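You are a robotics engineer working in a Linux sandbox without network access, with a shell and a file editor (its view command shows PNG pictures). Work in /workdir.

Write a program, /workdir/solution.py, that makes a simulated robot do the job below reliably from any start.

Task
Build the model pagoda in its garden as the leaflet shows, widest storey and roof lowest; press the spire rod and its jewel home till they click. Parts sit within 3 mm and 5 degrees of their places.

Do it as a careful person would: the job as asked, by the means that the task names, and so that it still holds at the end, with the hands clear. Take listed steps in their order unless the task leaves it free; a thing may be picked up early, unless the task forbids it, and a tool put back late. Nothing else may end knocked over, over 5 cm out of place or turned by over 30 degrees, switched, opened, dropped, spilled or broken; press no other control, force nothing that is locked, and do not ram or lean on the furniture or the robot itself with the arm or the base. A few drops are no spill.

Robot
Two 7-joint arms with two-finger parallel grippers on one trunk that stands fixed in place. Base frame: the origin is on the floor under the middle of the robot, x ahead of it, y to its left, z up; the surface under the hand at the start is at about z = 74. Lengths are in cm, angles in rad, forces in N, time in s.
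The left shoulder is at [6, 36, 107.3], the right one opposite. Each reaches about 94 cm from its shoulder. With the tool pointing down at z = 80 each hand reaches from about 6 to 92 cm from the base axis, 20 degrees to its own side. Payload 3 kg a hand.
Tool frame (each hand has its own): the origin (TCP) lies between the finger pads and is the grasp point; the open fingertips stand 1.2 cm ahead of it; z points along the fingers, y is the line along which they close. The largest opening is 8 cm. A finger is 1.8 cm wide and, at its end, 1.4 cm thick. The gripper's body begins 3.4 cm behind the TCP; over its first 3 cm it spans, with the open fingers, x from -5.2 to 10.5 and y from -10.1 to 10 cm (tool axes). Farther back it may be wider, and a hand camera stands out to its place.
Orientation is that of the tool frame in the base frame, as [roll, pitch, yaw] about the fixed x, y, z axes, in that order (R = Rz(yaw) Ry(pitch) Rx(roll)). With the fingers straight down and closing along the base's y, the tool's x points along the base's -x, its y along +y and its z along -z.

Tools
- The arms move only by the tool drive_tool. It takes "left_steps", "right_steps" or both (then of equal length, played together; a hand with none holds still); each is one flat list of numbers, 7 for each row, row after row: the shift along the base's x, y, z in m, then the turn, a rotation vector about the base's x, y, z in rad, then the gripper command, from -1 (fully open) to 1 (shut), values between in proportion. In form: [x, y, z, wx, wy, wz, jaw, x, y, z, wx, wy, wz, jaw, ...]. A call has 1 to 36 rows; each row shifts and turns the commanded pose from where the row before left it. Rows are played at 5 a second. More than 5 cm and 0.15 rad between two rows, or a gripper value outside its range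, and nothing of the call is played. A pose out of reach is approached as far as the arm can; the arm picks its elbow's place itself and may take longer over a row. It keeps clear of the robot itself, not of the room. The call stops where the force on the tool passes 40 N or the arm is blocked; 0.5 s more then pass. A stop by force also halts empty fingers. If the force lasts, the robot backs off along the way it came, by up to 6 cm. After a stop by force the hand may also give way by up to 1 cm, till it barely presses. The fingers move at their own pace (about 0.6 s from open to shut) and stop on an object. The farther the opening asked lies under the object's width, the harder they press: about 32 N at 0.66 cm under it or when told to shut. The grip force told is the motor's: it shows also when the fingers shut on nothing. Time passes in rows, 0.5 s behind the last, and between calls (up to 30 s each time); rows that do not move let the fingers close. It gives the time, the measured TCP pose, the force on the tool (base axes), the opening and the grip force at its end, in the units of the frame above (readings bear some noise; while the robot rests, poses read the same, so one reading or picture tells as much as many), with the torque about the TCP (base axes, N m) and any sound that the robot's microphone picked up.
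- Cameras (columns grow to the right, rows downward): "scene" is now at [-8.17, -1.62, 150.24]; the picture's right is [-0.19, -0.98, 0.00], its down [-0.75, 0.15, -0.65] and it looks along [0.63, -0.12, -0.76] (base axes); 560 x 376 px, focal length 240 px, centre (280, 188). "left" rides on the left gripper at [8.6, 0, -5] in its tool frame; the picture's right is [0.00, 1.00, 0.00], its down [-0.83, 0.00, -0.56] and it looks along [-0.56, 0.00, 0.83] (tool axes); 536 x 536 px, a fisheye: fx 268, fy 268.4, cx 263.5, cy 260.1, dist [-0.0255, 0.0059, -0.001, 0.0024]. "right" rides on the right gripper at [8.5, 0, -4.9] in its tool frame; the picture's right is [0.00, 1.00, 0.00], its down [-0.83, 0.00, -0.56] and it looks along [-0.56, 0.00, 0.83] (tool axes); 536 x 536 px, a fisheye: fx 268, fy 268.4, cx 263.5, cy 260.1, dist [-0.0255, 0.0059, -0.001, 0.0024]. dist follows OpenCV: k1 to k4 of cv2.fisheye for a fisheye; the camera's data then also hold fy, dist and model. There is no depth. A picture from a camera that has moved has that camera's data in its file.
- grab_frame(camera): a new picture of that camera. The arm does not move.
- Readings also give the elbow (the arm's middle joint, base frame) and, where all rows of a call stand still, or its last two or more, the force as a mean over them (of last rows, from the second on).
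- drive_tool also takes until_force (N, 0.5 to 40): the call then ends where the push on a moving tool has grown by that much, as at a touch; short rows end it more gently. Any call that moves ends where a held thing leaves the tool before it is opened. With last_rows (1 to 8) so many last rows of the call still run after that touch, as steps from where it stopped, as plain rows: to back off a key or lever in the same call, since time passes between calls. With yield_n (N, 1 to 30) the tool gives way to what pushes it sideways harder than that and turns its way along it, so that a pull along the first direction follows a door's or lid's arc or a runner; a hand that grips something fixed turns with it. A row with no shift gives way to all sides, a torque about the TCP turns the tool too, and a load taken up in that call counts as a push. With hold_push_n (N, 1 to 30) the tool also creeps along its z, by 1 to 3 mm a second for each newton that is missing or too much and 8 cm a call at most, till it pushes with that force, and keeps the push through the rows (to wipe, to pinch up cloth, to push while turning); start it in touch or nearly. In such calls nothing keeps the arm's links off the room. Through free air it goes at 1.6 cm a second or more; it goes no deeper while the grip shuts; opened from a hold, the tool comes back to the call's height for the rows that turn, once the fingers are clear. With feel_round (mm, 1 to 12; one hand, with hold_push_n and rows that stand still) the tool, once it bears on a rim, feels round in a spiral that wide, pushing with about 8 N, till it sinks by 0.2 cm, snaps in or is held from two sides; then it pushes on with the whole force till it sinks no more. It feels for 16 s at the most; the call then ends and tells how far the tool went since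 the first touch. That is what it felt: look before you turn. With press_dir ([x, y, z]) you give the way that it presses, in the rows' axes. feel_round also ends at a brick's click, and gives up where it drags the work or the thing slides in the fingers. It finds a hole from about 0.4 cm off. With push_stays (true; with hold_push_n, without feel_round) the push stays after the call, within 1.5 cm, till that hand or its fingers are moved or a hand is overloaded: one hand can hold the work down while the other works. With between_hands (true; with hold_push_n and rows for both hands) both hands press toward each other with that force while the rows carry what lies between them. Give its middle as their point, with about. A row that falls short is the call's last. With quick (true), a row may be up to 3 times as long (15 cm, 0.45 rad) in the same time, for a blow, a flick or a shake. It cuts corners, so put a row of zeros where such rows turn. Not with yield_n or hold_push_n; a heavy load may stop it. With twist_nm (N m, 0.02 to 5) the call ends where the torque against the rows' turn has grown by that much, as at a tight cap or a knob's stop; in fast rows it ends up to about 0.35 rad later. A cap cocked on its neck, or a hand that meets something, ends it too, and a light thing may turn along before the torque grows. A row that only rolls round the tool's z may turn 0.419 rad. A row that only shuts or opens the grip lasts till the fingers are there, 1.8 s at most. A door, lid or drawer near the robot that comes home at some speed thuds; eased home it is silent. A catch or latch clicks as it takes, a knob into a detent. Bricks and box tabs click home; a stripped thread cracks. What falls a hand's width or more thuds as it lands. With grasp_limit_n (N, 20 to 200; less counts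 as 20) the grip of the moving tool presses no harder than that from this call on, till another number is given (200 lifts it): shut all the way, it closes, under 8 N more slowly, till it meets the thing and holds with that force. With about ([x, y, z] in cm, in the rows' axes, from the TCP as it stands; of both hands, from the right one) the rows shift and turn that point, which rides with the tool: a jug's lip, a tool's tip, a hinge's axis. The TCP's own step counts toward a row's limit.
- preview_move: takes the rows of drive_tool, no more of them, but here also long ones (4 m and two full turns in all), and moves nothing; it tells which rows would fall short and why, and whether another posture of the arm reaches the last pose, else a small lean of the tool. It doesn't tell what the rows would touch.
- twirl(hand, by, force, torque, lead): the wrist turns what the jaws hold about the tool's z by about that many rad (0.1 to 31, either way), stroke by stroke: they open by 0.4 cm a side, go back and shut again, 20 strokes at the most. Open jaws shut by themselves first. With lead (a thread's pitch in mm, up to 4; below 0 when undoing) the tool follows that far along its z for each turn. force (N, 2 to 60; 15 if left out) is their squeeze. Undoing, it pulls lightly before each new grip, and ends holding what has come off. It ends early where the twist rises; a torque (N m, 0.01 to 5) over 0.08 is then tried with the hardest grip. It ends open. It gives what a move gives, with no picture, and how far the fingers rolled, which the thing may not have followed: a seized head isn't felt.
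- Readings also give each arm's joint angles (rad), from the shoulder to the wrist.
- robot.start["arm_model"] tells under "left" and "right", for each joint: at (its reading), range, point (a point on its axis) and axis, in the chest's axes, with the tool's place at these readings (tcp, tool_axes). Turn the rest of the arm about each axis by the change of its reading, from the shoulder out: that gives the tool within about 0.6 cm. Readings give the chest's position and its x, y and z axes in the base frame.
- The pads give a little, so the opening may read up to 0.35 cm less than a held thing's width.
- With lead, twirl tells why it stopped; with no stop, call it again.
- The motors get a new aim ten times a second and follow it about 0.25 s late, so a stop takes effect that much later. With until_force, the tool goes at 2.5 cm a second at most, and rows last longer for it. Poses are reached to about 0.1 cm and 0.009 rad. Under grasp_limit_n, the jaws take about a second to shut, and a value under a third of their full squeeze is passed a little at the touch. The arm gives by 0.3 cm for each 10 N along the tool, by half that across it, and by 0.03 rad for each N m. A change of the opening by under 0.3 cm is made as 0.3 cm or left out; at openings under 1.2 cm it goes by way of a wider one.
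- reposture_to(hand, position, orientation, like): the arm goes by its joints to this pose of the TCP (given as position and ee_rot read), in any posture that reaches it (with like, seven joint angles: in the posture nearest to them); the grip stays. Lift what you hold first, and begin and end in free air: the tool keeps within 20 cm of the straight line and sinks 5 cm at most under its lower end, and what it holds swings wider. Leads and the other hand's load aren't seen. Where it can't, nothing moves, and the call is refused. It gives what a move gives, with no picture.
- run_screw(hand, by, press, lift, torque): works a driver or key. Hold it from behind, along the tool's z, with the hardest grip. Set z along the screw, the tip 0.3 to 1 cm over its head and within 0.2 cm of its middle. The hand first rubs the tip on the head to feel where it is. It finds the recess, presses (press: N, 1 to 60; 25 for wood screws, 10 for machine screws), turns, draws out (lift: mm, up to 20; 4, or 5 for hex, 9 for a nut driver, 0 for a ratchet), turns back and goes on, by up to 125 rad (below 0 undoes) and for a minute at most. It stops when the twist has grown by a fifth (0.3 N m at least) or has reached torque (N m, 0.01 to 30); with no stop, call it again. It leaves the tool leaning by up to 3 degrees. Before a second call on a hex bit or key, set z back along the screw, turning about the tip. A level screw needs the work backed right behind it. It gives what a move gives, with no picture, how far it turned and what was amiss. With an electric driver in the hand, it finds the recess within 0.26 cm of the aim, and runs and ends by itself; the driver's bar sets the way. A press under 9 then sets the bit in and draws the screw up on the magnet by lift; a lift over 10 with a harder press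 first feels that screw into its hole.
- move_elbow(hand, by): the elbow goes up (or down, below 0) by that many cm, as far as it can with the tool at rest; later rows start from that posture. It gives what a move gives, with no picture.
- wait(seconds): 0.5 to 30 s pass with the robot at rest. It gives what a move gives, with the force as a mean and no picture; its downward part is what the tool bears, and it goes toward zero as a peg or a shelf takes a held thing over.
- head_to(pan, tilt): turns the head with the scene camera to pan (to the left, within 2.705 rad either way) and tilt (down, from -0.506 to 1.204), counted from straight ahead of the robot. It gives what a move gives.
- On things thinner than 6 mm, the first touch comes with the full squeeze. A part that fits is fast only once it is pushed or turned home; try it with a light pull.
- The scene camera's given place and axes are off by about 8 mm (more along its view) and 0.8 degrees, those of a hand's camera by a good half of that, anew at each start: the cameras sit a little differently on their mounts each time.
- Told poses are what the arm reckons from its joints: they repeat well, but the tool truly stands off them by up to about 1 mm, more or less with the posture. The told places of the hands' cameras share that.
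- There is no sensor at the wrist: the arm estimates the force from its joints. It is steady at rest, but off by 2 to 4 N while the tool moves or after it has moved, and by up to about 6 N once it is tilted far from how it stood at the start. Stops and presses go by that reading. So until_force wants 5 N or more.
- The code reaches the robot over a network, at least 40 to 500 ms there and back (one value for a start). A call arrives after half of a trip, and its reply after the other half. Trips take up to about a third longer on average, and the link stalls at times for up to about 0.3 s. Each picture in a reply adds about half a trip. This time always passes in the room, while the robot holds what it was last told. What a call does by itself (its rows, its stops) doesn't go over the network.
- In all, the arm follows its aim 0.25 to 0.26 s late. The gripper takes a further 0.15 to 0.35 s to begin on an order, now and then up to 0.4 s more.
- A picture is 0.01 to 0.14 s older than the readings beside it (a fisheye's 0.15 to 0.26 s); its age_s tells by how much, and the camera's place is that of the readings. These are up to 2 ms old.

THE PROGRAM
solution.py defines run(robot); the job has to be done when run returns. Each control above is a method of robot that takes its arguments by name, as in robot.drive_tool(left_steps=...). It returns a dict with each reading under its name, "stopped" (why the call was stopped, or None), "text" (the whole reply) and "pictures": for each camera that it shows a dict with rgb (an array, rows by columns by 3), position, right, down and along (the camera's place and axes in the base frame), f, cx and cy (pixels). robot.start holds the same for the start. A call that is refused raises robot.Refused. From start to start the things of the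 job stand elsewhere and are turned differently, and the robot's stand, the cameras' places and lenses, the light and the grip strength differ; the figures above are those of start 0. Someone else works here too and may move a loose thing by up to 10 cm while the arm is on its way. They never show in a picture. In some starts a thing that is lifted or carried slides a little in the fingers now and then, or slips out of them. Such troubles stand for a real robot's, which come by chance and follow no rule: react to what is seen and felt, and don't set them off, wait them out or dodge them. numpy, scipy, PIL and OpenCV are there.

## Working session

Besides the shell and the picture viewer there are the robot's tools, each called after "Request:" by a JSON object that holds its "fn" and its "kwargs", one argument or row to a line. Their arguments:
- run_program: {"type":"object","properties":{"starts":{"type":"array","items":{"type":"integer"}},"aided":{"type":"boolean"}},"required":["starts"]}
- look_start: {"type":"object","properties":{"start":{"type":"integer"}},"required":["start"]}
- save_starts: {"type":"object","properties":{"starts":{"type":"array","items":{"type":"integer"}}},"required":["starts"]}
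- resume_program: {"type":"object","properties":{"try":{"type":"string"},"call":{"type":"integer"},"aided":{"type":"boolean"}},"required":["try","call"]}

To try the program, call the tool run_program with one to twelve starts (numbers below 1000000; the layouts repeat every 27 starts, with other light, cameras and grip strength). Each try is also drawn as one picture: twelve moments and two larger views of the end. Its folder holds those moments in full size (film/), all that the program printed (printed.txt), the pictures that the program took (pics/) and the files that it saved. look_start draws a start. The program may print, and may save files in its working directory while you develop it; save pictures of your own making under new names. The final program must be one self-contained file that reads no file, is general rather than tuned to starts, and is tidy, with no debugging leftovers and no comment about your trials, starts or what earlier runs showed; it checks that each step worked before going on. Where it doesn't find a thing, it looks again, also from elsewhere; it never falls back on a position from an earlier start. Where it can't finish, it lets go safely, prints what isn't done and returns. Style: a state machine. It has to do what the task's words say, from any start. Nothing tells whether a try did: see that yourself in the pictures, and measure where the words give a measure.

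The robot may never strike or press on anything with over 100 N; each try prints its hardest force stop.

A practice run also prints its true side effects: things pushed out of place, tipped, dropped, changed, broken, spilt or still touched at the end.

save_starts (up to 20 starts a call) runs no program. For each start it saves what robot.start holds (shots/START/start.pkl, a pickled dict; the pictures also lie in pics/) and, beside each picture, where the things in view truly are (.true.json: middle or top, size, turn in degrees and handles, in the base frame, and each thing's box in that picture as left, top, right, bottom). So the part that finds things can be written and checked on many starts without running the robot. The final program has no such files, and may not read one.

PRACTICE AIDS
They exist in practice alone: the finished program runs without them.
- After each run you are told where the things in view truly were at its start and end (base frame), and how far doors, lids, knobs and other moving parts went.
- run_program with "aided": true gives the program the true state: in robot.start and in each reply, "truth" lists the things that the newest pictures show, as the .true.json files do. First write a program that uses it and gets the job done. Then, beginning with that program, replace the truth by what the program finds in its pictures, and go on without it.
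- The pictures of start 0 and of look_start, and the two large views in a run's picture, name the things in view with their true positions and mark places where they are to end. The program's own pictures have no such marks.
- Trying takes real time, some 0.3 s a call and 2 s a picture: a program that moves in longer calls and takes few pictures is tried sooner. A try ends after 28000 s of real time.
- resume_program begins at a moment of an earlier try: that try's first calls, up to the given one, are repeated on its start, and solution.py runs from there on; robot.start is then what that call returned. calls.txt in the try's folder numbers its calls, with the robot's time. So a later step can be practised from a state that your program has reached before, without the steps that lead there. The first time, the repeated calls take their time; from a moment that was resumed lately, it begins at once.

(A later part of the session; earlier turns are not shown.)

```bash
cd /workdir && cat src/1_* src/2_* src/3_*
```

```text
"""Builds the model pagoda in its garden with two arms and their hand cameras.

Lengths are in cm, angles in rad. A pose is a 4x4 matrix in the base frame.
"""
from contextlib import suppress
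from dataclasses import dataclass, replace
from functools import cached_property, lru_cache
from itertools import islice, product

import cv2
import numpy as np
from scipy.spatial import ConvexHull
from scipy.spatial.transform import Rotation

TABLE = 74.0
WORK_AREA = ((20.0, -82.0), (99.0, 52.0))
DEGREE = np.pi / 180
QUARTER = np.pi / 2


# ---------------------------------------------------------------- geometry

def frame(shift=(0, 0, 0), turn=(0, 0, 0)):
    """The pose with this origin and this rotation vector."""
    pose = np.eye(4)
    pose[:3, :3] = cv2.Rodrigues(np.array(turn, float))[0]
    pose[:3, 3] = shift
    return pose


def yawed(angle):
    return frame(turn=(0, 0, angle))


def pitched(angle):
    return frame(turn=(0, angle, 0))


def lifted(height):
    return frame((0, 0, height))


def inverse(pose):
    return np.linalg.inv(pose)


def placed(pose, points):
    return np.asarray(points, float) @ pose[:3, :3].T + pose[:3, 3]


def length(vectors):
    return np.sqrt(np.einsum("...i,...i", vectors, vectors))


def unit(vectors):
    return vectors / np.maximum(length(vectors), 1e-9)[..., None]


def turn_between(start, end):
    """The rotation vector, in base axes, that turns one pose into the other."""
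    return Rotation.from_matrix(end[:3, :3] @ start[:3, :3].T).as_rotvec()


def turn_onto(start, end):
    """The rotation vector that lays one unit vector onto another."""
    axis = np.cross(start, end)
    return unit(axis) * np.arctan2(length(axis), np.dot(start, end))


def turned_about(point, turn):
    return frame(point, turn) @ frame(-np.asarray(point))


def wrapped(angle, period=2 * np.pi):
    return (angle + period / 2) % period - period / 2


def lean(pose):
    """How far the pose's z is from straight up."""
    return np.arccos(np.clip(pose[2, 2], -1, 1))


def levelled(pose):
    return turned_about(pose[:3, 3], turn_onto(pose[:3, 2], np.eye(3)[2])) @ pose


def yaw_of(pose):
    return np.arctan2(pose[1, 0] - pose[0, 1], pose[0, 0] + pose[1, 1])


def pointing(position, yaw=0.0, tilt=0.0):
    """A tool pose: fingers down, then tilted away from the camera's side, then turned."""
    return frame(position, (0, 0, yaw)) @ pitched(np.pi - tilt)


def swing_and_yaw(tool):
    swing = turn_onto(np.array([0, 0, -1.0]), tool[:3, 2])
    level = frame(turn=-swing) @ tool
    return swing, np.arctan2(-level[0, 1], level[1, 1])


def shares(distance, angle, stride):
    """Progress after each row of a move, gentler at both ends."""
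    count = int(np.ceil(max(distance / stride, angle / 0.12))) + 1
    steps = np.ones(count)
    steps[[0, -1]] = 0.5
    return np.cumsum(steps) / steps.sum()


def straight(start, end, stride):
    """Poses along the direct way between two poses."""
    shift, turn = end[:3, 3] - start[:3, 3], turn_between(start, end)
    return [frame(start[:3, 3] + s * shift, s * turn) @ frame(-start[:3, 3]) @ start
            for s in shares(length(shift), length(turn), stride)]


def sweep(start, end, spin, stride):
    """Poses between two tool poses, turning the way round that is nearest to spin."""
    (swing, yaw), (end_swing, end_yaw) = swing_and_yaw(start), swing_and_yaw(end)
    spin += wrapped(end_yaw - yaw - spin)
    shift, tip = end[:3, 3] - start[:3, 3], end_swing - swing
    return [frame(start[:3, 3] + s * shift, swing + s * tip) @ pointing((0, 0, 0), yaw + s * spin)
            for s in shares(length(shift), abs(spin) + length(tip), stride)]


def box_corners(low, high):
    return np.array(list(product(*zip(low, high))), float)


# ---------------------------------------------------------------- shapes of the parts

PLAIN, RED, GOLD, WOOD, GREEN, SLATE, STONE, BROWN, UNSEEN = range(9)


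def square(half, z, deep=None, x=0.0, y=0.0):
    """Corners of a level rectangle that spans half each way in x, and deep in y."""
    return np.array([[1, 1, 0], [-1, 1, 0], [-1, -1, 0], [1, -1, 0]]) * (half, deep or half, 0) + (x, y, z)


def circle(radius, z, count=16):
    angles = np.arange(count) * 2 * np.pi / count
    return np.c_[radius * np.cos(angles), radius * np.sin(angles), np.full(count, z)]


class Shape:
    """Coloured convex solids, with sample points along the edges that show in pictures."""

    def __init__(self, spacing=0.3):
        self.spacing = spacing
        self.matt_above = np.inf     # above this height only its contour shows
        self.planes, self.colours, self.corners = [], [], []
        self.edges, self.flanks = [], []

    def solid(self, colour, *loops):
        self.corners.append(np.vstack(loops))
        self.planes.append(np.unique(ConvexHull(self.corners[-1]).equations.round(5), axis=0))
        self.colours.append(colour)

    def edge(self, start, end, facing=(0, 0, 0)):
        """A sharp edge; with facing, one that counts only when seen from that side."""
        start, run = np.array(start, float), np.subtract(end, start)
        count = max(1, int(length(run) / self.spacing) - 1)
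        self.edges += [(start + run * (i + 1) / (count + 1), unit(run), facing) for i in range(count)]

    def loop(self, corners):
        for start, end in zip(corners, np.roll(corners, -1, 0)):
            self.edge(start, end)

    def block(self, colour, lower, upper, foot=True):
        self.solid(colour, lower, upper)
        for corners in [upper] + [lower] * foot:
            self.loop(corners)
        if upper[0, 2] - lower[0, 2] > 0.45:
            for start, end in zip(lower, upper):
                self.edge(start, end)

    def peg(self, colour, half, top, chamfer):
        self.solid(colour, square(half - chamfer, 0), square(half, chamfer), square(half, top))
        self.loop(square(half - chamfer / 2, chamfer / 2))
        for start, end in zip(square(half, chamfer), square(half, top)):
            self.edge(start, end)

    def rim(self, radius, z):
        points = circle(radius, z, max(10, int(22 * radius)))
        self.edges += [(point, (-point[1] / radius, point[0] / radius, 0), (0, 0, 0)) for point in points]

    def turned(self, colour, *profile):
        """A convex solid of revolution through these (radius, height) pairs."""
        self.solid(colour, *[circle(*point) for point in profile])
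        for (r0, z0), (r1, z1) in zip(profile, profile[1:]):
            count = max(1, round(np.hypot(r1 - r0, z1 - z0) / 0.22))
            self.flanks += [(r0 + (r1 - r0) * s, z0 + (z1 - z0) * s, (r1 - r0) / (z1 - z0))
                            for s in (np.arange(count) + 0.5) / count]

    def finish(self):
        most = max(map(len, self.planes))
        self.planes = np.array([np.resize(planes, (most, 4)) for planes in self.planes], np.float32)
        self.colours = np.array(self.colours)
        self.edges = np.array(self.edges, float).reshape(-1, 3, 3)
        self.flanks = np.array(self.flanks).reshape(-1, 3)
        self.corners = np.vstack(self.corners)
        self.low, self.high = self.corners.min(0), self.corners.max(0)
        self.middle = (self.low + self.high) / 2
        self.radius = length(self.corners - self.middle).max()
        return self

    def cast(self, origins, directions, shrink=0.0):
        """How far each ray goes to the shape (inf if it misses), and the colour it meets."""
        normals = self.planes[..., :3].reshape(-1, 3).T
        layout = (-1, *self.planes.shape[:2])
        out = (np.float32(origins) @ normals).reshape(layout) + self.planes[..., 3] + np.float32(shrink)
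        rate = (np.float32(directions) @ normals).reshape(layout) + np.float32(1e-9)
        crossing = -out / rate
        enter = np.where(rate < 0, crossing, 0).max(2)
        enter[enter >= np.where(rate > 0, crossing, np.inf).min(2)] = np.inf
        return enter.min(1), self.colours[enter.argmin(1)]

    def outline(self, eye):
        """Edge points and their tangents, with the contours of round solids as seen from eye."""
        points, tangents, facing = self.edges.transpose(1, 0, 2)
        shown = ((eye - points) * facing).sum(1) >= 0
        if (matt := points[:, 2] > self.matt_above).any():
            shown[matt] = np.isinf(self.cast(eye, points[matt] * (1.08, 1.08, 1) - eye)[0])
        points, tangents = [points[shown]], [tangents[shown]]
        radius, z, slope = self.flanks.T
        cosine = (radius + slope * (eye[2] - z)) / np.hypot(*eye[:2])
        radius, z, slope, cosine = (values[abs(cosine) < 0.97] for values in (radius, z, slope, cosine))
        for side in (1, -1):
            angle = np.arctan2(eye[1], eye[0]) + side * np.arccos(cosine)
            points.append(np.c_[radius * np.cos(angle), radius * np.sin(angle), z])
            tangents.append(unit(np.c_[slope * np.cos(angle), slope * np.sin(angle), np.ones_like(z)]))
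        return np.vstack(points), np.vstack(tangents)

    @cached_property
    def skin(self):
        """Points all over the surface, for keeping clear of it."""
        step = np.clip(self.radius / 16, 0.35, 1.2)
        points = [self.corners]
        for axis, side in product(range(3), (1, -1)):
            spans = [np.linspace(a + 0.02, b - 0.02, int((b - a) / step) + 2) for a, b in zip(self.low, self.high)]
            spans[axis] = [-30.0 * side]
            origins = np.array(list(product(*spans)))
            direction = np.eye(3)[axis] * side
            depth = self.cast(origins, np.tile(direction, (len(origins), 1)))[0]
            points.append(origins[depth < 99] + depth[depth < 99, None] * direction)
        points = np.vstack(points)
        return points[np.unique((points / step).round(), axis=0, return_index=True)[1]]


LAWN = 1.58
STAIR_SEAT = (-2.816, 0.0, 0.6)
LANTERN_SEATS = [(-5.2, 4.5, LAWN - 0.89), (-5.2, -4.5, LAWN - 0.89)]
TREE_SEAT = (4.5, 8.4, LAWN - 0.87)
PAGODA_SEAT = (2.6, 0.0, 2.59)
STOREY_HEIGHT, PLUG_LENGTH, ROOF_DECK, CAP_TOP = 2.2, 0.71, 1.8, 4.06
ROD_LENGTH, ROD_DEPTH, DOME_HEIGHT, JEWEL_DEPTH = 6.8, 1.17, 1.21, 0.97


def garden_shape():
    shape = Shape(0.7)
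    x, deck = PAGODA_SEAT[0], PAGODA_SEAT[2]
    shape.block(BROWN, square(7.91, 0.28, 10.915), square(7.91, LAWN + 0.02, 10.915))
    shape.solid(GREEN, square(7.45, 1.0, 10.445), square(7.45, LAWN + 0.025, 10.445))
    shape.loop(square(7.45, LAWN + 0.02, 10.445))
    shape.block(STONE, square(3.986, LAWN + 0.02, x=x), square(3.986, deck, x=x))
    shape.block(WOOD, square(2.467, deck, x=x), square(2.467, 3.345, x=x))
    shape.block(WOOD, square(2.467, 3.345, x=x), square(2.33, 3.587, x=x), foot=False)
    shape.solid(STONE, *[square(1.75, z, 1.5, -5.7) for z in (1.0, LAWN + 0.028)])
    shape.spacing = 0.3
    sockets = [(0.72, 0.72, seat) for seat in LANTERN_SEATS] + [(0.52, 0.52, TREE_SEAT), (1.123, 1.546, STAIR_SEAT)]
    for half, deep, (x, y, _) in sockets:
        shape.solid(UNSEEN, *[square(half, z, deep, x, y) for z in (1.0, LAWN + 0.028)])
        shape.loop(square(half, LAWN + 0.02, deep, x, y))
    return shape.finish()


def leaflet_shape():
    shape = Shape(1.2)

    def sheet(left, right, low, high, front):
        return placed(pitched(0.6), [(-front, y, z) for y, z in [(left, low), (right, low), (right, high), (left, high)]])

    for colour, bounds, front in [(PLAIN, (20.85, -20.85, 1.0, 30.5), 0), (GREEN, (-10.55, -19.45, 2.3, 9.0), 0.01),
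                                  (SLATE, (-12.75, -17.35, 4.4, 8.9), 0.02)]:
        shape.solid(colour, sheet(*bounds, front), sheet(*bounds, -0.8))
        shape.loop(sheet(*bounds, front))
        shape.spacing = 0.5
    for bounds in (10.05, 0, 1.8, 28.7), (20.15, -10.05, 10.5, 19.6):
        shape.loop(sheet(*bounds, 0))
    return shape.finish()


def rack_shape():
    shape = Shape(0.7)
    shape.block(WOOD, square(13.25, 0, 2.6), square(13.25, 1.5, 2.6))
    return shape.finish()


def storey_shape(half):
    shape = Shape()
    for k in range(4):
        shape.solid(RED, *[placed(yawed(k * QUARTER), square(0.2, z, half, half - 0.2)) for z in (0, STOREY_HEIGHT)])
    for size, z in product((half, half - 0.39), (0, STOREY_HEIGHT)):
        shape.loop(square(size, z))
    for corner in square(half, 0):
        shape.edge(corner, corner + (0, 0, STOREY_HEIGHT))
    return shape.finish()


def roof_shape(half, plug, capped):
    shape = Shape(0.4)
    shape.peg(WOOD, plug, PLUG_LENGTH, 0.14)
    shape.solid(SLATE, square(half - 0.03, 0.8), square(half - 0.03, 0.92), square(half - 1.2, 1.1))
    along = np.linspace(-0.92, 0.92, 18)
    for k, (z, rise, side) in product(range(4), [(0.78, 0.05, 1), (0.93, 0.2, -1)]):
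        eave = placed(yawed(k * QUARTER), np.c_[np.full(18, half), along * half, z + rise * along ** 2])
        for start, end in zip(eave, eave[1:]):
            shape.edge(start, end, side * yawed(k * QUARTER)[:3, 0])
    if capped:
        shape.solid(SLATE, square(half - 1.2, 1.1), square(1.1, 2.7))
        shape.spacing = 0.25
        shape.block(GOLD, square(1.106, 2.71), square(1.106, CAP_TOP))
        shape.loop(square(0.32, CAP_TOP))
    else:
        boss = plug - 0.24
        shape.solid(SLATE, square(half - 1.2, 1.1), square(boss + 0.6, ROOF_DECK))
        shape.block(WOOD, square(boss, ROOF_DECK), square(boss, 2.65))
        shape.block(WOOD, square(boss, 2.65), square(boss - 0.1, 2.9), foot=False)
    return shape.finish()


def lantern_shape():
    shape = Shape(0.25)
    shape.peg(STONE, 0.69, 0.89, 0.1)
    shape.block(STONE, square(1.0, 0.89), square(1.0, 1.19))
    shape.solid(STONE, square(1.0, 1.19), square(0.5, 1.45))
    shape.block(STONE, square(0.5, 1.45), square(0.5, 2.5), foot=False)
    shape.block(STONE, square(0.8, 2.5), square(0.8, 3.78))
    shape.block(STONE, square(1.15, 3.78), square(1.15, 4.0))
    shape.block(STONE, square(1.15, 4.0), square(0.17, 4.74), foot=False)
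    for k in range(4):
        shape.loop(placed(yawed(k * QUARTER) @ frame((0.8, 0, 3.17), (0, QUARTER, 0)), square(0.37, 0, 0.41)))
    return shape.finish()


def stair_shape():
    shape = Shape(0.25)
    steps = [(-1.1, 1.3), (-0.37, 1.63), (0.35, 1.96)]
    for front, top in steps:
        shape.solid(STONE, *[square((1.1 - front) / 2, z, 1.49, (1.1 + front) / 2) for z in (0, top)])
    profile = [(-1.1, 0), steps[0], (-0.37, 1.3), steps[1], (0.35, 1.63), steps[2], (1.1, 1.96), (1.1, 0)]
    for x, z in profile:
        shape.edge((x, -1.49, z), (x, 1.49, z))
    for y in (-1.49, 1.49):
        shape.loop(np.array([(x, y, z) for x, z in profile]))
    return shape.finish()


def tree_shape():
    shape = Shape(0.17)
    shape.matt_above = 4
    shape.peg(BROWN, 0.5, 0.87, 0.1)
    shape.turned(BROWN, (0.48, 1.3), (0.44, 3.05))
    for colour, foot, head in [(BROWN, (0.82, 0.87), (0.48, 1.3)), (GREEN, (1.68, 3.05), (0.96, 4.67)),
                               (GREEN, (1.38, 4.67), (0.8, 6.18)), (GREEN, (0.985, 6.18), (0.08, 8.31))]:
        shape.turned(colour, foot, head)
        shape.rim(*foot)
    return shape.finish()
< truncated lines 369-473 >
....28), (BROWN, 0.28, -0.2), (RED, 0.55, -0.12),
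         (RED, 1.0, -0.25), (GREEN, -0.24, -0.32), (GREEN, -0.42, -0.3), (GOLD, 0.2, -0.7), (GOLD, 0.3, -1.2)]


def tint_table():
    tints = np.array(TINTS)
    steps = (np.arange(256) - 128) / 64
    grid = np.stack(np.meshgrid(steps, steps, indexing="ij"), -1)
    return tints[length(grid[:, :, None] - tints[:, 1:]).argmin(2), 0].astype(np.uint8)


def likeness_table():
    """How much a pixel's colour (column) speaks for a surface's colour (row)."""
    table = np.full((9, 9), -0.4, np.float32)
    table[:, PLAIN], table[:, STONE], table[:, UNSEEN] = -1, -0.7, 0
    for one, other, likeness in [(STONE, SLATE, 0), (WOOD, BROWN, 0.5), (WOOD, GOLD, 0.2), (GOLD, BROWN, 0.1),
                                 (RED, BROWN, 0.3)]:
        table[one, other] = table[other, one] = likeness
    np.fill_diagonal(table, 1)
    table[UNSEEN] = 0
    return table


TINT_TABLE, LIKENESS = tint_table(), likeness_table()


class Lens:
    """A fisheye's mapping between directions and pixels."""

    def __init__(self, picture):
        self.focal = np.array([picture["f"], picture["fy"]])
        self.centre = np.array([picture["cx"], picture["cy"]])
        self.series = np.r_[np.ravel(picture["dist"])[::-1], 1]
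        self.size = np.array(picture["rgb"].shape[1::-1])
        flat = (np.stack(np.meshgrid(*map(np.arange, self.size)), -1) - self.centre) / self.focal
        bent = angle = length(flat)
        for _ in range(5):
            angle = bent / np.polyval(self.series, angle ** 2)
        self.rays = np.dstack([unit(flat) * np.sin(angle)[..., None], np.cos(angle)]).astype(np.float32)
        self.lit = bent < 1.06
        self.lit[[0, -1]] = self.lit[:, [0, -1]] = False

    def project(self, local):
        angle = np.arctan2(length(local[..., :2]), local[..., 2])
        bent = angle * np.polyval(self.series, np.minimum(angle, 1.5) ** 2)
        return self.centre + self.focal * unit(local[..., :2]) * bent[..., None]


def blocked(eye, points, bodies):
    """Which of the points one of the bodies hides from this eye."""
    reach, sight = length(points - eye), unit(points - eye)
    hidden = np.zeros(len(points), bool)
    for body in bodies:
        middle = body.middle - eye
        nearest = np.clip(sight @ middle, 0, reach)
        near = ~hidden & (length(sight * nearest[:, None] - middle) < body.shape.radius)
        if near.any():
            origin = (eye - body.pose[:3, 3]) @ body.pose[:3, :3]
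            hidden[near] = body.shape.cast(origin, sight[near] @ body.pose[:3, :3], 0.03)[0] < reach[near]
    return hidden


class View:
    """One picture of a hand camera, and where that camera stood."""

    def __init__(self, picture, arm, hands):
        self.arm, self.lens, self.hands = arm, arm.lens, hands
        axes = np.transpose([picture[axis] for axis in ("right", "down", "along")])
        self.told = frame(picture["position"], Rotation.from_matrix(axes).as_rotvec())
        self.drift = np.zeros(6)
        self.pose = self.told @ arm.mount
        self.image = cv2.GaussianBlur(np.ascontiguousarray(picture["rgb"]), (0, 0), 0.6)

    @property
    def eye(self):
        return self.pose[:3, 3]

    def smoothed(self):
        return cv2.GaussianBlur(self.image.astype(np.float32), (0, 0), 0.8) + 4

    @cached_property
    def labels(self):
        """Each pixel's colour class."""
        smooth = self.smoothed()
        rays = self.lens.rays[::6, ::6].reshape(-1, 3) @ self.pose[:3, :3].T
        spots = self.eye + rays * ((self.eye[2] - TABLE) / np.maximum(-rays[:, 2], 1e-3))[:, None]
        colours = smooth[::6, ::6].reshape(-1, 3)
        table = in_work_area(spots) & self.lens.lit[::6, ::6].ravel() & (colours.max(1) < 252)
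        colours = colours[table] if table.sum() > 200 else colours
        tints = np.log(colours[:, ::2] / colours[:, 1:2])
        pale = (abs(tints) < 0.25).all(1) & (colours[:, 1] >= np.percentile(colours[:, 1], 40))
        white = np.median(tints[pale], 0) if pale.any() else 0
        tint = np.log(smooth[..., ::2] / smooth[..., 1:2]) - white
        index = np.clip(tint * 64 + 128.5, 0, 255).astype(np.uint8)
        labels = TINT_TABLE[index[..., 0], index[..., 1]]
        light = np.where(labels == GREEN, np.percentile(colours[:, 1], 80), smooth[..., 1])
        around = cv2.morphologyEx(light[::4, ::4], cv2.MORPH_CLOSE, np.ones((19, 19)))
        dark = light < 0.86 * cv2.resize(around, light.shape[::-1])
        labels[(labels == PLAIN) & dark] = STONE
        labels[smooth.min(2) > 215] = PLAIN
        labels[~self.lens.lit] = UNSEEN
        return labels

    @cached_property
    def ridges(self):
        """For each of eight directions, how clearly each pixel lies on an edge across it."""
        smooth = self.smoothed()
        slopes = np.stack([cv2.Sobel(smooth, -1, *order) / 8 for order in ((1, 0), (0, 1))], -1)
        slopes = np.take_along_axis(slopes, length(slopes).argmax(2)[..., None, None], 2)[:, :, 0]
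        slopes *= 255 / (length(slopes) + 0.025 * smooth[..., 1] + 1)[..., None]
        return np.array([np.uint8(abs(slopes @ np.float32(way[:2]))) for way in circle(1, 0)[:8]])

    def project(self, points):
        return self.lens.project((points - self.eye) @ self.pose[:3, :3])

    def index(self, pixels):
        """Rows and columns of these pixels, kept within the picture."""
        pixels = np.clip(pixels + 0.5, 0, self.lens.size - 1).astype(int)
        return pixels[..., 1], pixels[..., 0]

    def hidden(self, points, bodies):
        """Which of the points lie behind one of the bodies or a hand, or out of the picture."""
        return ~self.lens.lit[self.index(self.project(points))] | blocked(self.eye, points, [*self.hands, *bodies])

    def outline(self, body, others):
        """The body's visible edge points, their pixels, and the edges' normals in the picture."""
        points, tangents = body.shape.outline(placed(inverse(body.pose), self.eye))
        points = placed(body.pose, points)
        pixels = self.project(points)
        along = self.project(points + 0.01 * tangents @ body.pose[:3, :3].T) - pixels
        shown = length(along) * length(points - self.eye) > 0.003 * self.lens.focal[0]
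        shown &= ~self.hidden(points, [body] + [other for other in others if other is not body])
        return points[shown], pixels[shown], unit(along[shown])[:, ::-1] * (-1, 1)

    def render(self, body, step):
        """The pixels, every step, that the body covers; its surface points and colours there."""
        pixels = self.project(placed(body.pose, body.shape.skin[::3]))
        low = np.clip(pixels.min(0) - 6, 0, self.lens.size).astype(int) // step * step
        high = np.clip(pixels.max(0) + 7, 0, self.lens.size).astype(int)
        pixels = np.mgrid[low[0]:high[0]:step, low[1]:high[1]:step].reshape(2, -1).T
        rays = self.lens.rays[pixels[:, 1], pixels[:, 0]] @ self.pose[:3, :3].T
        depth, colours = body.shape.cast(placed(inverse(body.pose), self.eye), rays @ body.pose[:3, :3])
        hit = np.isfinite(depth)
        return pixels[hit], self.eye + rays[hit] * depth[hit, None], colours[hit]

    def face(self, body, others):
        """Some hundred pixels of the body's visible surface, their colours, and their spacing."""
        size = body.shape.radius * self.lens.focal[0] / length(body.middle - self.eye)
        step = max(1, int(size / 11))
        pixels, points, colours = self.render(body, step)
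        shown = ~self.hidden(points, [other for other in others if other is not body])
        return pixels[shown], colours[shown], step

    def probe(self, pixels, normals, reach):
        """The offset of the likeliest edge along each normal, and its contrast."""
        steps = np.arange(-reach - 1, reach + 1.01, 0.25)
        line = pixels[:, None] + steps[:, None] * normals[:, None]
        beside = normals[:, None, ::-1] * (-1, 1)
        profile = sum(cv2.remap(self.image, np.float32(line + k * beside), None, cv2.INTER_CUBIC).astype(np.float32)
                      for k in (-1, 0, 1)) / 3
        slope = cv2.blur(length(profile[:, 4:] - profile[:, :-4]), (3, 1))
        before, here, after, steps = slope[:, :-2], slope[:, 1:-1], slope[:, 2:], steps[3:-3]
        merit = np.sqrt(here) * ((here >= before) & (here > after) & (here > 2.5)) * np.exp(-1.4 * (steps / reach) ** 2)
        best = np.arange(len(pixels)), merit.argmax(1)
        bend = np.minimum(before[best] - 2 * here[best] + after[best], -1e-6)
        offset = steps[best[1]] + np.clip((before[best] - after[best]) / bend, -1, 1) / 8
        return offset, here[best] * (merit[best] > 0)


def in_work_area(points):
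    return ((points[..., :2] > WORK_AREA[0]) & (points[..., :2] < WORK_AREA[1])).all(-1)


# ---------------------------------------------------------------- finding and measuring

@dataclass
class Freedom:
    """Bodies that may move as one, by about these amounts along and about a pose's axes."""
    bodies: list
    anchor: np.ndarray
    sigma: tuple


def resting(body, slack=1.0):
    return Freedom([body], frame(body.middle), (slack, slack, 0.03, 0.006, 0.006, 0.3))


def fit(freedoms, views, others, reaches, calibrate=None):
    """Moves the bodies until their edges lie on those in the pictures.

    Every view but the first may drift a little. With calibrate, an arm, its camera mount is fitted too.
    """
    starts = {body: body.pose for freedom in freedoms for body in freedom.bodies}
    others = list(dict.fromkeys([*others, *starts]))
    sigma = [freedom.sigma for freedom in freedoms] + [(0.1,) * 3 + (0.0015,) * 3] * len(views)
    sigma = np.array(sigma + [(1, 1, 1, 0.02, 0.02, 0.02) if calibrate else (1e-6,) * 6])
    sigma[len(freedoms)] *= 1 if calibrate else 1e-3
    state = np.zeros_like(sigma)
    if calibrate:
        state[len(freedoms):-1] = [view.drift for view in views]
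    mount = calibrate.mount if calibrate else None

    def apply():
        for body, start in starts.items():
            body.pose = start
        for freedom, twist in zip(freedoms, state):
            move = freedom.anchor @ frame(twist[:3], twist[3:]) @ inverse(freedom.anchor)
            for body in freedom.bodies:
                body.pose = move @ body.pose
        if calibrate:
            calibrate.mount = mount @ frame(state[-1, :3], state[-1, 3:])
        for view, twist in zip(views, state[len(freedoms):]):
            view.pose = view.told @ view.arm.mount @ frame(twist[:3], twist[3:])

    def levers(points, slopes, origin, axes):
        return np.c_[slopes @ axes, np.cross(points - origin, slopes) @ axes]

    apply()
    for reach in reaches:
        rows, offsets, contrasts = [], [], []
        for body, (v, view) in product(starts, enumerate(views)):
            points, pixels, normals = view.outline(body, others)
            if not len(points):
                continue
            nudged = view.project(points[:, None] + 0.01 * np.eye(3)) - pixels[:, None]
            slopes = np.einsum("nij,nj->ni", nudged, normals) / 0.01
            row = np.zeros((len(points), *state.shape))
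            for f, freedom in enumerate(freedoms):
                if body in freedom.bodies:
                    row[:, f] = levers(points, slopes, placed(freedom.anchor, state[f, :3]), freedom.anchor[:3, :3])
            row[:, -1] = row[:, len(freedoms) + v] = -levers(points, slopes, view.eye, view.pose[:3, :3])
            rows.append(row.reshape(len(points), -1) * sigma.ravel())
            for collected, values in zip((offsets, contrasts), view.probe(pixels, normals, reach)):
                collected.append(values)
        if not rows:
            return
        rows, offsets, contrasts = np.vstack(rows), np.concatenate(offsets), np.concatenate(contrasts)
        change = np.zeros(state.size)
        for _ in range(6):
            miss = (offsets - rows @ change) / (0.25 * reach)
            weighted = rows.T * (4 * np.minimum(contrasts / 14, 1) / (1 + miss ** 2) ** 2)
            change = np.linalg.solve(weighted @ rows + np.eye(state.size), weighted @ offsets - (state / sigma).ravel())
        state += change.reshape(state.shape) * sigma
        apply()


def evidence(bodies, views, others):
    """How well the pictures bear out the bodies' edges (0 to 1) and their colours (-1 to 1)."""
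    support, likeness = [[0]], [[0]]
    for body, view in product(bodies, views):
        _, pixels, normals = view.outline(body, others)
        if len(pixels) >= 8:
            offset, contrast = view.probe(pixels, normals, 2)
            support.append(np.minimum(contrast / 9, 1) * np.exp(-(offset / 0.8) ** 2))
            pixels, colours, _ = view.face(body, others)
            likeness.append(LIKENESS[colours, view.labels[view.index(pixels)]])
    return np.concatenate(support).mean(), np.concatenate(likeness).mean()


def agreement(body, views, others):
    support, likeness = evidence([body], views, others)
    return support * np.clip((1 + likeness) / 1.4, 0, 1)


def search(kind, poses, shifts, views, others):
    """For each pose, the shift at which the kind best matches the pictures; the best matches first."""
    matches = []
    for pose in poses:
        body = Body(kind, pose)
        score = np.zeros(len(shifts))
        for view in views:
            strides = np.array([1, view.lens.size[0]])
            slide = (view.project(body.middle + shifts) - view.project(body.middle)).round().astype(int) @ strides
            pixels, colours, _ = view.face(body, others)
            thin = slice(None, None, 1 + len(pixels) // 150)
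            if len(pixels):
                seen = view.labels.take(slide[:, None] + pixels[thin] @ strides, mode="clip")
                score += 0.5 * LIKENESS.take(seen + len(LIKENESS) * colours[thin]).mean(1)
            _, pixels, normals = view.outline(body, others)
            thin = slice(None, None, 1 + len(pixels) // 100)
            if len(pixels):
                ways = (np.arctan2(normals[:, 1], normals[:, 0]) * 8 / np.pi).round().astype(int) % 8
                places = ways * view.labels.size + pixels.round().astype(int) @ strides
                score += view.ridges.take(slide[:, None] + places[thin], mode="clip").mean(1) / 255
        body.pose, body.quality = frame(shifts[score.argmax()]) @ pose, score.max()
        matches.append(body)
    return sorted(matches, key=lambda match: -match.quality)


def best_fit(matches, views, others, freedom=resting):
    """Fits each of the matches; gives the one that the pictures bear out best."""
    for body in matches:
        fit([freedom(body)], views, others, (4, 3, 2, 1.5))
        body.quality = agreement(body, views, others)
    return max(matches, key=lambda match: match.quality, default=None)


def grid(axes, reach, step):
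    """Shifts within reach along two axes."""
    steps = np.arange(-round(reach / step), round(reach / step) + 1) * step
    return np.array(list(product(steps, steps))) @ axes
```

```bash
cd /workdir && sed -n 232,340p src/2_*; sed -n 1,8p src/3_*
```

```text
    shape.matt_above = 4
    shape.peg(BROWN, 0.5, 0.87, 0.1)
    shape.turned(BROWN, (0.48, 1.3), (0.44, 3.05))
    for colour, foot, head in [(BROWN, (0.82, 0.87), (0.48, 1.3)), (GREEN, (1.68, 3.05), (0.96, 4.67)),
                               (GREEN, (1.38, 4.67), (0.8, 6.18)), (GREEN, (0.985, 6.18), (0.08, 8.31))]:
        shape.turned(colour, foot, head)
        shape.rim(*foot)
    return shape.finish()


def peg_shape():
    shape = Shape(0.1)
    shape.peg(BROWN, 0.5, 0.87, 0.1)
    return shape.finish()


def gold_shape(profile, rims):
    shape = Shape()
    shape.turned(GOLD, *profile)
    for rim in rims:
        shape.rim(*rim)
    return shape.finish()


@dataclass(eq=False)
class Kind:
    """A kind of thing, the ways it can rest, and where fingers may take it."""
    name: str
    shape: Shape
    colour: int
    fold: int                # how many turns about its axis look alike; 0 if it is round
    widths: tuple = ()       # width between the pads, closing along its y and, if it differs, along its x
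    floors: tuple = ()       # the height on it down to which the fingers reach, likewise
    shifts: tuple = (0,)     # how far off its axis the pads may lie
    tips: tuple = ()         # the turns about its x and y, from upright, in which it may lie
    tumbles: tuple = ()      # those in which it lies only after a fall
    count: int = 1

    def tip_of(self, pose):
        """In which of its ways it rests at this pose."""
        return min((UPRIGHT, *self.tips, *self.tumbles), key=lambda tip: lean(pose @ inverse(frame(turn=(*tip, 0)))))

    def rest(self, tip, x, y, yaw, ground=TABLE):
        """Its pose when it rests with its middle over this spot."""
        turn = yawed(yaw) @ frame(turn=(*tip, 0))
        middle = placed(turn, self.shape.middle)
        return frame((x - middle[0], y - middle[1], ground - placed(turn, self.shape.corners)[:, 2].min())) @ turn

    @property
    def sides(self):
        """From how many sides it can be gripped."""
        return 4 if self.fold and self is not TREE else 24


UPRIGHT, LYING = (0, 0), (0, QUARTER)
SIZES = ("widest", "wide", "middling", "narrow", "narrowest")
HALVES = (2.9, 2.65, 2.4, 2.15, 1.9)
GARDEN = Kind("garden", garden_shape(), GREEN, 1)
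RACK = Kind("rack", rack_shape(), WOOD, 2)
LEAFLET = Kind("leaflet", leaflet_shape(), GREEN, 1)
STOREYS = [Kind(size + " storey", storey_shape(half), RED, 4, (2 * half,), (0.55,), (0, half - 0.9), (), (LYING,))
           for size, half in zip(SIZES, HALVES)]
ROOFS = [Kind(size + " roof", roof_shape(half + 2.82, half - 0.435, False), SLATE, 4, (2 * half - 1.37,), (1.92,))
         for size, half in zip(SIZES, HALVES[:4])]
ROOFS.append(Kind("narrowest roof", roof_shape(4.72, 1.465, True), SLATE, 4, (2.2,), (2.85,)))
TREE = Kind("tree", tree_shape(), GREEN, 4, (2.7,), (3.92,), (0, 0.3), ((0, 1.76),))
TREE_PEG = Kind("tree's peg", peg_shape(), BROWN, 4)
LANTERN = Kind("lantern", lantern_shape(), STONE, 4, (2.3,), (3.05,), (0, 0.3, 0.6), ((0, 1.52),), count=2)
STAIR = Kind("stair", stair_shape(), STONE, 1, (3.0, 2.2), (1.12, 0.25), (0, 0.25, 0.6), (),
             (LYING, (0, -QUARTER), (0, -2.716), (QUARTER, 0), (-QUARTER, 0)))
ROD = Kind("rod", gold_shape([(0.28, 0), (0.28, ROD_LENGTH)], [(0.24, 0), (0.24, ROD_LENGTH)]),
           GOLD, 0, (0.58,), (3.0,), (0, 1.0), (LYING,))
DOME = Kind("dome", gold_shape([(1.04, 0), (1.04, 0.5), (0.96, 0.78), (0.76, 1.04), (0.52, DOME_HEIGHT)],
                               [(1.04, 0), (0.32, 0), (0.32, DOME_HEIGHT)]), GOLD, 0, (2.08,), (0.13,))
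RINGS = Kind("ring stack", gold_shape([(0.84, 0), (0.84, 3.4)], [(0.84, 0), (0.84, 3.4), (0.33, 0), (0.33, 3.4)]),
             GOLD, 0, (1.7,), (1.1,), (0, 0.5, 0.8), (LYING,))
JEWEL = Kind("jewel", gold_shape([(0.62, 0), (0.78, 0.3), (0.78, 1.2), (0.44, 1.75), (0.04, 2.25)],
                                 [(0.62, 0), (0.3, 0)]), GOLD, 0, (1.56,), (0.14,), (0, 0.55, 0.8), (LYING,))
PARTS = [*ROOFS, *STOREYS, TREE, LANTERN, STAIR, ROD, DOME, RINGS, JEWEL]


def alike(kind, pose, near):
    """Of the poses in which the kind looks as it does at this one, the nearest to another."""
    yaw = yaw_of(inverse(pose) @ near)
    return pose @ yawed(yaw - wrapped(yaw, 2 * np.pi / kind.fold) if kind.fold else yaw)


@dataclass(eq=False)
class Body:
    """One thing in the room."""
    kind: Kind
    pose: np.ndarray
    quality: float = 0.0
    held: bool = False
    built: bool = False

    @property
    def shape(self):
        return self.kind.shape

    @property
    def middle(self):
        return placed(self.pose, self.shape.middle)

    def spheres(self):
        points = placed(self.pose, self.shape.skin)
        return np.c_[points, np.zeros(len(points))]


# ---------------------------------------------------------------- pictures

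# log(R/G) and log(B/G) of each colour, against the table's
TINTS = [(PLAIN, 0, 0), (SLATE, -0.07, 0.12), (WOOD, 0.15, -0.28), (BROWN, 0.28, -0.2), (RED, 0.55, -0.12),
         (RED, 1.0, -0.25), (GREEN, -0.24, -0.32), (GREEN, -0.42, -0.3), (GOLD, 0.2, -0.7), (GOLD, 0.3, -1.2)]


def tint_table():
```

```bash
cd /workdir && cat src/4_*
```

```text
# ---------------------------------------------------------------- arms

OPEN = 8.0
CAMERA = np.array([8.6, 0.0, -5.5])
PALM_BOXES = [((-2.5, -10.1, -6.5), (2.5, 10.1, -3.4)), ((-3.3, -10.1, -11.0), (3.3, 10.1, -6.5)),
              ((-5.2, -1.8, -8.5), (-2.5, 1.8, -4.4))]
CAMERA_BOXES = [((7.0, -1.8, -9.0), (10.7, 1.8, -4.4)), ((2.5, -1.6, -12.0), (9.0, 1.6, -6.5))]
LINK_RADIUS = 6.5
ARM_MARGIN = 2.2


def finger_boxes(opening):
    inner = opening / 2
    boxes = [((-0.9, inner, -1.1), (0.9, inner + 1.4, 1.2)),
             ((-1.0, inner + 0.3, -3.4), (1.0, inner + 2.7, -1.1))]
    return boxes + [((a[0], -b[1], a[2]), (b[0], -a[1], b[2])) for a, b in boxes]


def hand_boxes(opening):
    return finger_boxes(opening) + PALM_BOXES + CAMERA_BOXES


@lru_cache(maxsize=32)
def hand_kind(opening, with_camera):
    """A hand as a thing that hides others from a camera."""
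    shape = Shape()
    boxes = finger_boxes(opening) + PALM_BOXES + [((-6, -6, -27), (6, 6, -11))] + CAMERA_BOXES * with_camera
    for box in boxes:
        shape.solid(UNSEEN, box_corners(*box))
    return Kind("hand", shape.finish(), UNSEEN, 1)


def box_gap(tools, boxes, spheres, ground=TABLE):
    """For each tool pose, the room between its boxes and the table or the nearest sphere."""
    corners = np.vstack([box_corners(*box) for box in boxes])
    gaps = (tools[:, 2, :3] @ corners.T).min(1) + tools[:, 2, 3] - ground
    low, high = np.array(boxes, np.float32).transpose(1, 0, 2)
    for i, tool in enumerate(tools):
        local = (spheres[:, :3] - tool[:3, 3]) @ tool[:3, :3]
        outside = np.maximum(low.min(0) - local, local - high.max(0)).max(1)
        near = outside < spheres[:, 3] + 3
        if near.any():
            local = local[near, None].astype(np.float32)
            beyond = np.maximum(low - local, local - high)
            room = (length(np.maximum(beyond, 0)) + np.minimum(beyond.max(2), 0)).min(1)
            gaps[i] = min(gaps[i], (room - spheres[near, 3]).min())
    return gaps


class Arm:
    """One arm: its kinematics, its latest readings and what it holds."""

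    def __init__(self, side, start):
        model = start["arm_model"][side]
        chest = frame(start["chest position"])
        chest[:3, :3] = np.transpose(start["chest axes"])
        self.side = side
        self.sign = 1 if side == "left" else -1
        self.zero = np.array(model["at"])
        self.limits = np.array(model["range"]).T
        self.points = placed(chest, model["point"])
        self.axes = unit(np.array(model["axis"]) @ chest[:3, :3].T)
        self.tool = chest @ frame(model["tcp"], Rotation.from_matrix(np.transpose(model["tool_axes"])).as_rotvec())
        self.park = pointing((33, 56 * self.sign, TABLE + 28), 0.5 * self.sign)
        self.lens = Lens(start["pictures"][side])
        self.mount = np.eye(4)
        self.asked = OPEN
        self.load = None
        self.grip = None
        self.width = self.spin_support = 0
        self.shunned = []
        self.read(start)
        self.aim = self.pose
        self.park_joints = self.solve(self.park[None])[0][0]
        self.parked = self.spheres_at(self.park, self.park_joints)

    def read(self, reply):
        turn = Rotation.from_euler("xyz", reply[self.side + "_ee_rot"]).as_rotvec()
        self.pose = frame(reply[self.side + "_position"], turn)
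        self.joints = np.array(reply[self.side + "_joint angles"])
        self.opening = reply[self.side + "_opening"]
        self.squeeze = reply[self.side + "_finger_force"]
        if self.load:
            self.load.pose = self.pose @ self.grip

    @property
    def holding(self):
        return self.opening > 0.6 * self.width and self.squeeze > 8

    @property
    def twist(self):
        """How far the upper arm has turned from the posture in which the elbow is on top."""
        return abs(self.joints[2])

    def forward(self, joints):
        """Tool poses, joint axes and joint points for rows of joint angles."""
        moved = np.tile(np.eye(4), (len(joints), 1, 1))
        axes, points = [], []
        for axis, point, angle in zip(self.axes, self.points, (joints - self.zero).T):
            axes.append(moved[:, :3, :3] @ axis)
            points.append(moved[:, :3, :3] @ point + moved[:, :3, 3])
            cross, angle = np.cross(np.eye(3), axis), angle[:, None, None]
            turn = np.eye(3) + np.sin(angle) * cross + (1 - np.cos(angle)) * (cross @ cross)
            moved[:, :3, :3] = moved[:, :3, :3] @ turn
            moved[:, :3, 3] = points[-1] - moved[:, :3, :3] @ point
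        return moved @ self.tool, np.stack(axes, 1), np.stack(points, 1)

    def solve(self, tools):
        """Joint angles for tool poses, and how much each strains the arm: inf if out of reach."""
        offset = tools[:, :2, 3] - 15 * tools[:, :2, 2] - self.points[0, :2]
        bearing = np.arctan2(offset[:, 1], offset[:, 0])
        joints = np.tile([0, 0.4, 0, 1.8, 0, 1.0, 0], (len(tools), 1))
        joints[:, 0] = bearing
        joints[:, 6] = bearing - np.arctan2(-tools[:, 0, 1], tools[:, 1, 1])
        for step in range(22):
            poses, axes, points = self.forward(joints)
            twist = np.cross(poses[:, :3, :3], tools[:, :3, :3], axis=1).sum(2) / 2
            error = np.c_[(tools[:, :3, 3] - poses[:, :3, 3]) / 30, twist]
            slope = np.concatenate([np.cross(axes, poses[:, None, :3, 3] - points) / 30, axes], 2)
            settle = -joints * [0, 0, 0.4, 0, 0.1, 0, 0] * (step < 14)
            wanted = error - np.einsum("nij,ni->nj", slope, settle)
            damping = (0.05 if step < 14 else 0.001) * np.eye(6)
            pull = np.linalg.solve(slope.transpose(0, 2, 1) @ slope + damping, wanted[..., None])
            change = (slope @ pull)[..., 0] + settle
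            joints += change / np.maximum(1, abs(change).max(1) / 0.5)[:, None]
            joints[:, :6] = joints[:, :6].clip(*self.limits[:, :6])
        middle = self.limits[:, 6].mean()
        joints[:, 6] = middle + wrapped(joints[:, 6] - middle)
        low, high = np.array([[-2.5, -1.0, -1.0, 0.55, -2.2, -0.4, self.limits[0, 6] + 0.1],
                              [2.5, 1.9, 1.0, 2.92, 2.2, 2.6, self.limits[1, 6] - 0.1]])
        spare = np.minimum(joints - low, high - joints)
        reached = (length(error) < 0.004) & (spare.min(1) > 0)
        return joints, np.where(reached, (np.maximum(0.4 - spare, 0) ** 2).sum(1) * 6, np.inf)

    def spin_to(self, joints):
        """How far the tool turns about itself on the joints' direct way to these angles."""
        poses = self.forward(np.linspace(self.joints, joints, 12))[0]
        yaws = np.unwrap([swing_and_yaw(pose)[1] for pose in poses])
        return yaws[-1] - yaws[0]

    def links(self, joints):
        """Middles of the spheres that cover wrist and forearm."""
        poses, _, points = self.forward(joints)
        wrist = [poses[:, :3, 3] - back * poses[:, :3, 2] for back in (15, 21)]
        forearm = [points[:, 5] + s * (points[:, 3] - points[:, 5]) for s in (0, 0.2, 0.4, 0.6, 0.8)]
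        return np.stack(wrist + forearm, 1)

    def link_gap(self, joints, spheres):
        links = self.links(joints)
        gaps = links[..., 2].min(1) - TABLE
        tall = spheres[spheres[:, 2] + spheres[:, 3] > links[..., 2].min() - LINK_RADIUS - 3][::3]
        if len(tall):
            gaps = np.minimum(gaps, [(length(row[:, None] - tall[:, :3]) - tall[:, 3]).min() for row in links])
        return gaps - LINK_RADIUS

    def blind(self, own):
        """The hand as it hides things from its own camera or from the other one."""
        return Body(hand_kind(round(self.opening, 1), not own), self.pose)

    def spheres(self):
        return self.spheres_at(self.pose, self.joints)

    def spheres_at(self, tool, joints):
        """This arm as an obstacle for the other one."""
        grids = [np.array(list(product(*[np.linspace(a, b, int((b - a) / 1.7) + 2) for a, b in zip(*box)])))
                 for box in hand_boxes(self.opening)]
        hand = placed(tool, np.vstack(grids))
        links = np.repeat(self.links(joints[None])[0], 3, axis=0)
        return np.vstack([np.c_[hand, np.full(len(hand), ARM_MARGIN)],
                          np.c_[links, np.full(len(links), LINK_RADIUS + ARM_MARGIN)]])


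def rows_for(start, poses, opening):
    rows = []
    for last, pose in zip([start] + poses, poses):
        rows += [*(pose[:3, 3] - last[:3, 3]) / 100, *turn_between(last, pose), 1 - opening / 4]
    return [float(number) for number in rows]


class Rig:
    """Moves the arms and takes their pictures."""

    def __init__(self, robot):
        self.robot = robot
        self.arms = [Arm(side, robot.start) for side in ("right", "left")]
        self.clicked = False

    def other(self, arm):
        return self.arms[arm is self.arms[0]]

    def read(self, reply):
        """Takes in a reply's readings; tells whether its move went through."""
        for arm in self.arms:
            arm.read(reply)
        self.clicked |= any(word in str(reply.get("heard")) for word in ("snap", "click"))
        return not reply["stopped"] and not any("out of reach" in key for key in reply)

    def drive(self, arm, poses, **guard):
        """Leads the tool through these poses; tells whether it got to the last."""
        rows, goal = rows_for(arm.aim, poses + poses[-1:], arm.asked), poses[-1]
        calls = (self.robot.drive_tool(**{arm.side + "_steps": rows[first:first + 36 * 7]}, **guard)
                 for first in range(0, len(rows), 36 * 7))
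        try:
            arrived = all(map(self.read, calls))
        except self.robot.Refused:
            arrived = False
        miss = arm.pose[:3, 3] - goal[:3, 3]
        arm.aim = arm.pose
        if arrived and length(miss) < 1.5:
            # The commanded pose lasts from call to call, so only a share of a small miss is made up for.
            arm.aim = frame(goal[:3, 3] + 0.35 * miss, 0.35 * turn_between(goal, arm.pose)) @ frame(-goal[:3, 3]) @ goal
        return arrived and length(miss) < 1.5

    def creep(self, arm, goal, stride=0.45, force=8):
        """A slow straight move that ends at a touch."""
        return self.drive(arm, straight(arm.aim, goal, stride), until_force=force)

    def steer(self, arm, goal):
        """Moves to a pose near by as exactly as the arm can."""
        for nudge in range(3 * self.creep(arm, goal, 0.4)):
            if length(arm.pose[:2, 3] - goal[:2, 3]) > 0.02 or length(turn_between(arm.pose, goal)) > 0.004:
                self.drive(arm, [goal])

    def set_jaws(self, arm, opening, **limit):
        arm.asked = min(opening, OPEN)
        self.drive(arm, [arm.aim] * 3, **limit)

    def untwist(self, arm):
        """Gives a parked arm its usual posture back."""
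        angles = Rotation.from_matrix(arm.park[:3, :3]).as_euler("xyz")
        with suppress(self.robot.Refused):
            self.read(self.robot.reposture_to(hand=arm.side, position=arm.park[:3, 3].tolist(),
                                              orientation=angles.tolist(), like=arm.park_joints.tolist()))
        arm.aim = arm.pose

    def look(self, arm):
        picture = self.robot.grab_frame(camera=arm.side)["pictures"][arm.side]
        return View(picture, arm, [each.blind(each is arm) for each in self.arms])

    def route(self, arm, goal, spheres):
        """The lowest clear way to a pose, as legs up, across and down; None if there is none."""
        joints, strain = arm.solve(goal[None])
        if np.isinf(strain[0]):
            return None
        spin = arm.spin_to(joints[0])
        boxes = hand_boxes(arm.opening) + finger_boxes(max(arm.asked, arm.opening))
        leeway = box_gap(arm.pose[None], boxes, spheres)[0]
        loaded, lowest, stride = boxes, TABLE + 11.5, 4.5
        if arm.load:
            corners = placed(arm.grip, arm.load.shape.corners)
            loaded = boxes + [(corners.min(0), corners.max(0))]
            lowest, stride = TABLE + 5 + length(arm.grip[:3, 3]), 3.5
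        for height in np.arange(lowest, TABLE + 42, 2.0):
            start, end = [lifted(max(height - pose[2, 3], 0)) @ pose for pose in (arm.pose, goal)]
            legs = [straight(arm.pose, start, 3), sweep(start, end, spin, stride), straight(end, goal, 3)]
            across = np.array([start] + sweep(start, end, spin, 1.5))
            if box_gap(across, loaded, spheres).min() < 1.5:
                continue
            for leg, least in (legs[0], min(0.3, leeway - 0.3)), (legs[2], 0.3):
                if box_gap(np.array(leg), boxes, spheres).min() < least:
                    return None
            if arm.link_gap(arm.solve(across[::2])[0], spheres).min() > 1:
                return [leg for leg in legs if len(leg) > 1]
        return None

    def allowed(self, arm, legs):
        """Asks the robot whether it can follow these legs."""
        poses = [pose for leg in legs for pose in leg[::-1][::4][::-1]]
        try:
            reply = poses and self.robot.preview_move(**{arm.side + "_steps": rows_for(arm.pose, poses, arm.asked)})
        except self.robot.Refused:
            return False
        return not any("fall short" in key for key in reply)

    def travel(self, arm, goal, spheres):
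        """Goes to a pose through free air; tells whether it got there."""
        legs = self.route(arm, goal, np.vstack([spheres, self.other(arm).spheres()]))
        if legs is None or not self.allowed(arm, legs):
            return False
        poses = [pose for leg in legs for pose in leg + leg[-1:]]
        return not poses or self.drive(arm, poses)


def vantage(target, yaw, rise, distance, tilt):
    """The tool pose whose camera looks at a point along this yaw, from this far and this steeply."""
    tool = pointing((0, 0, 0), yaw, tilt)
    eye = target + distance * np.array([-np.cos(rise) * np.cos(yaw), -np.cos(rise) * np.sin(yaw), np.sin(rise)])
    return frame(eye - tool[:3, :3] @ CAMERA) @ tool
```

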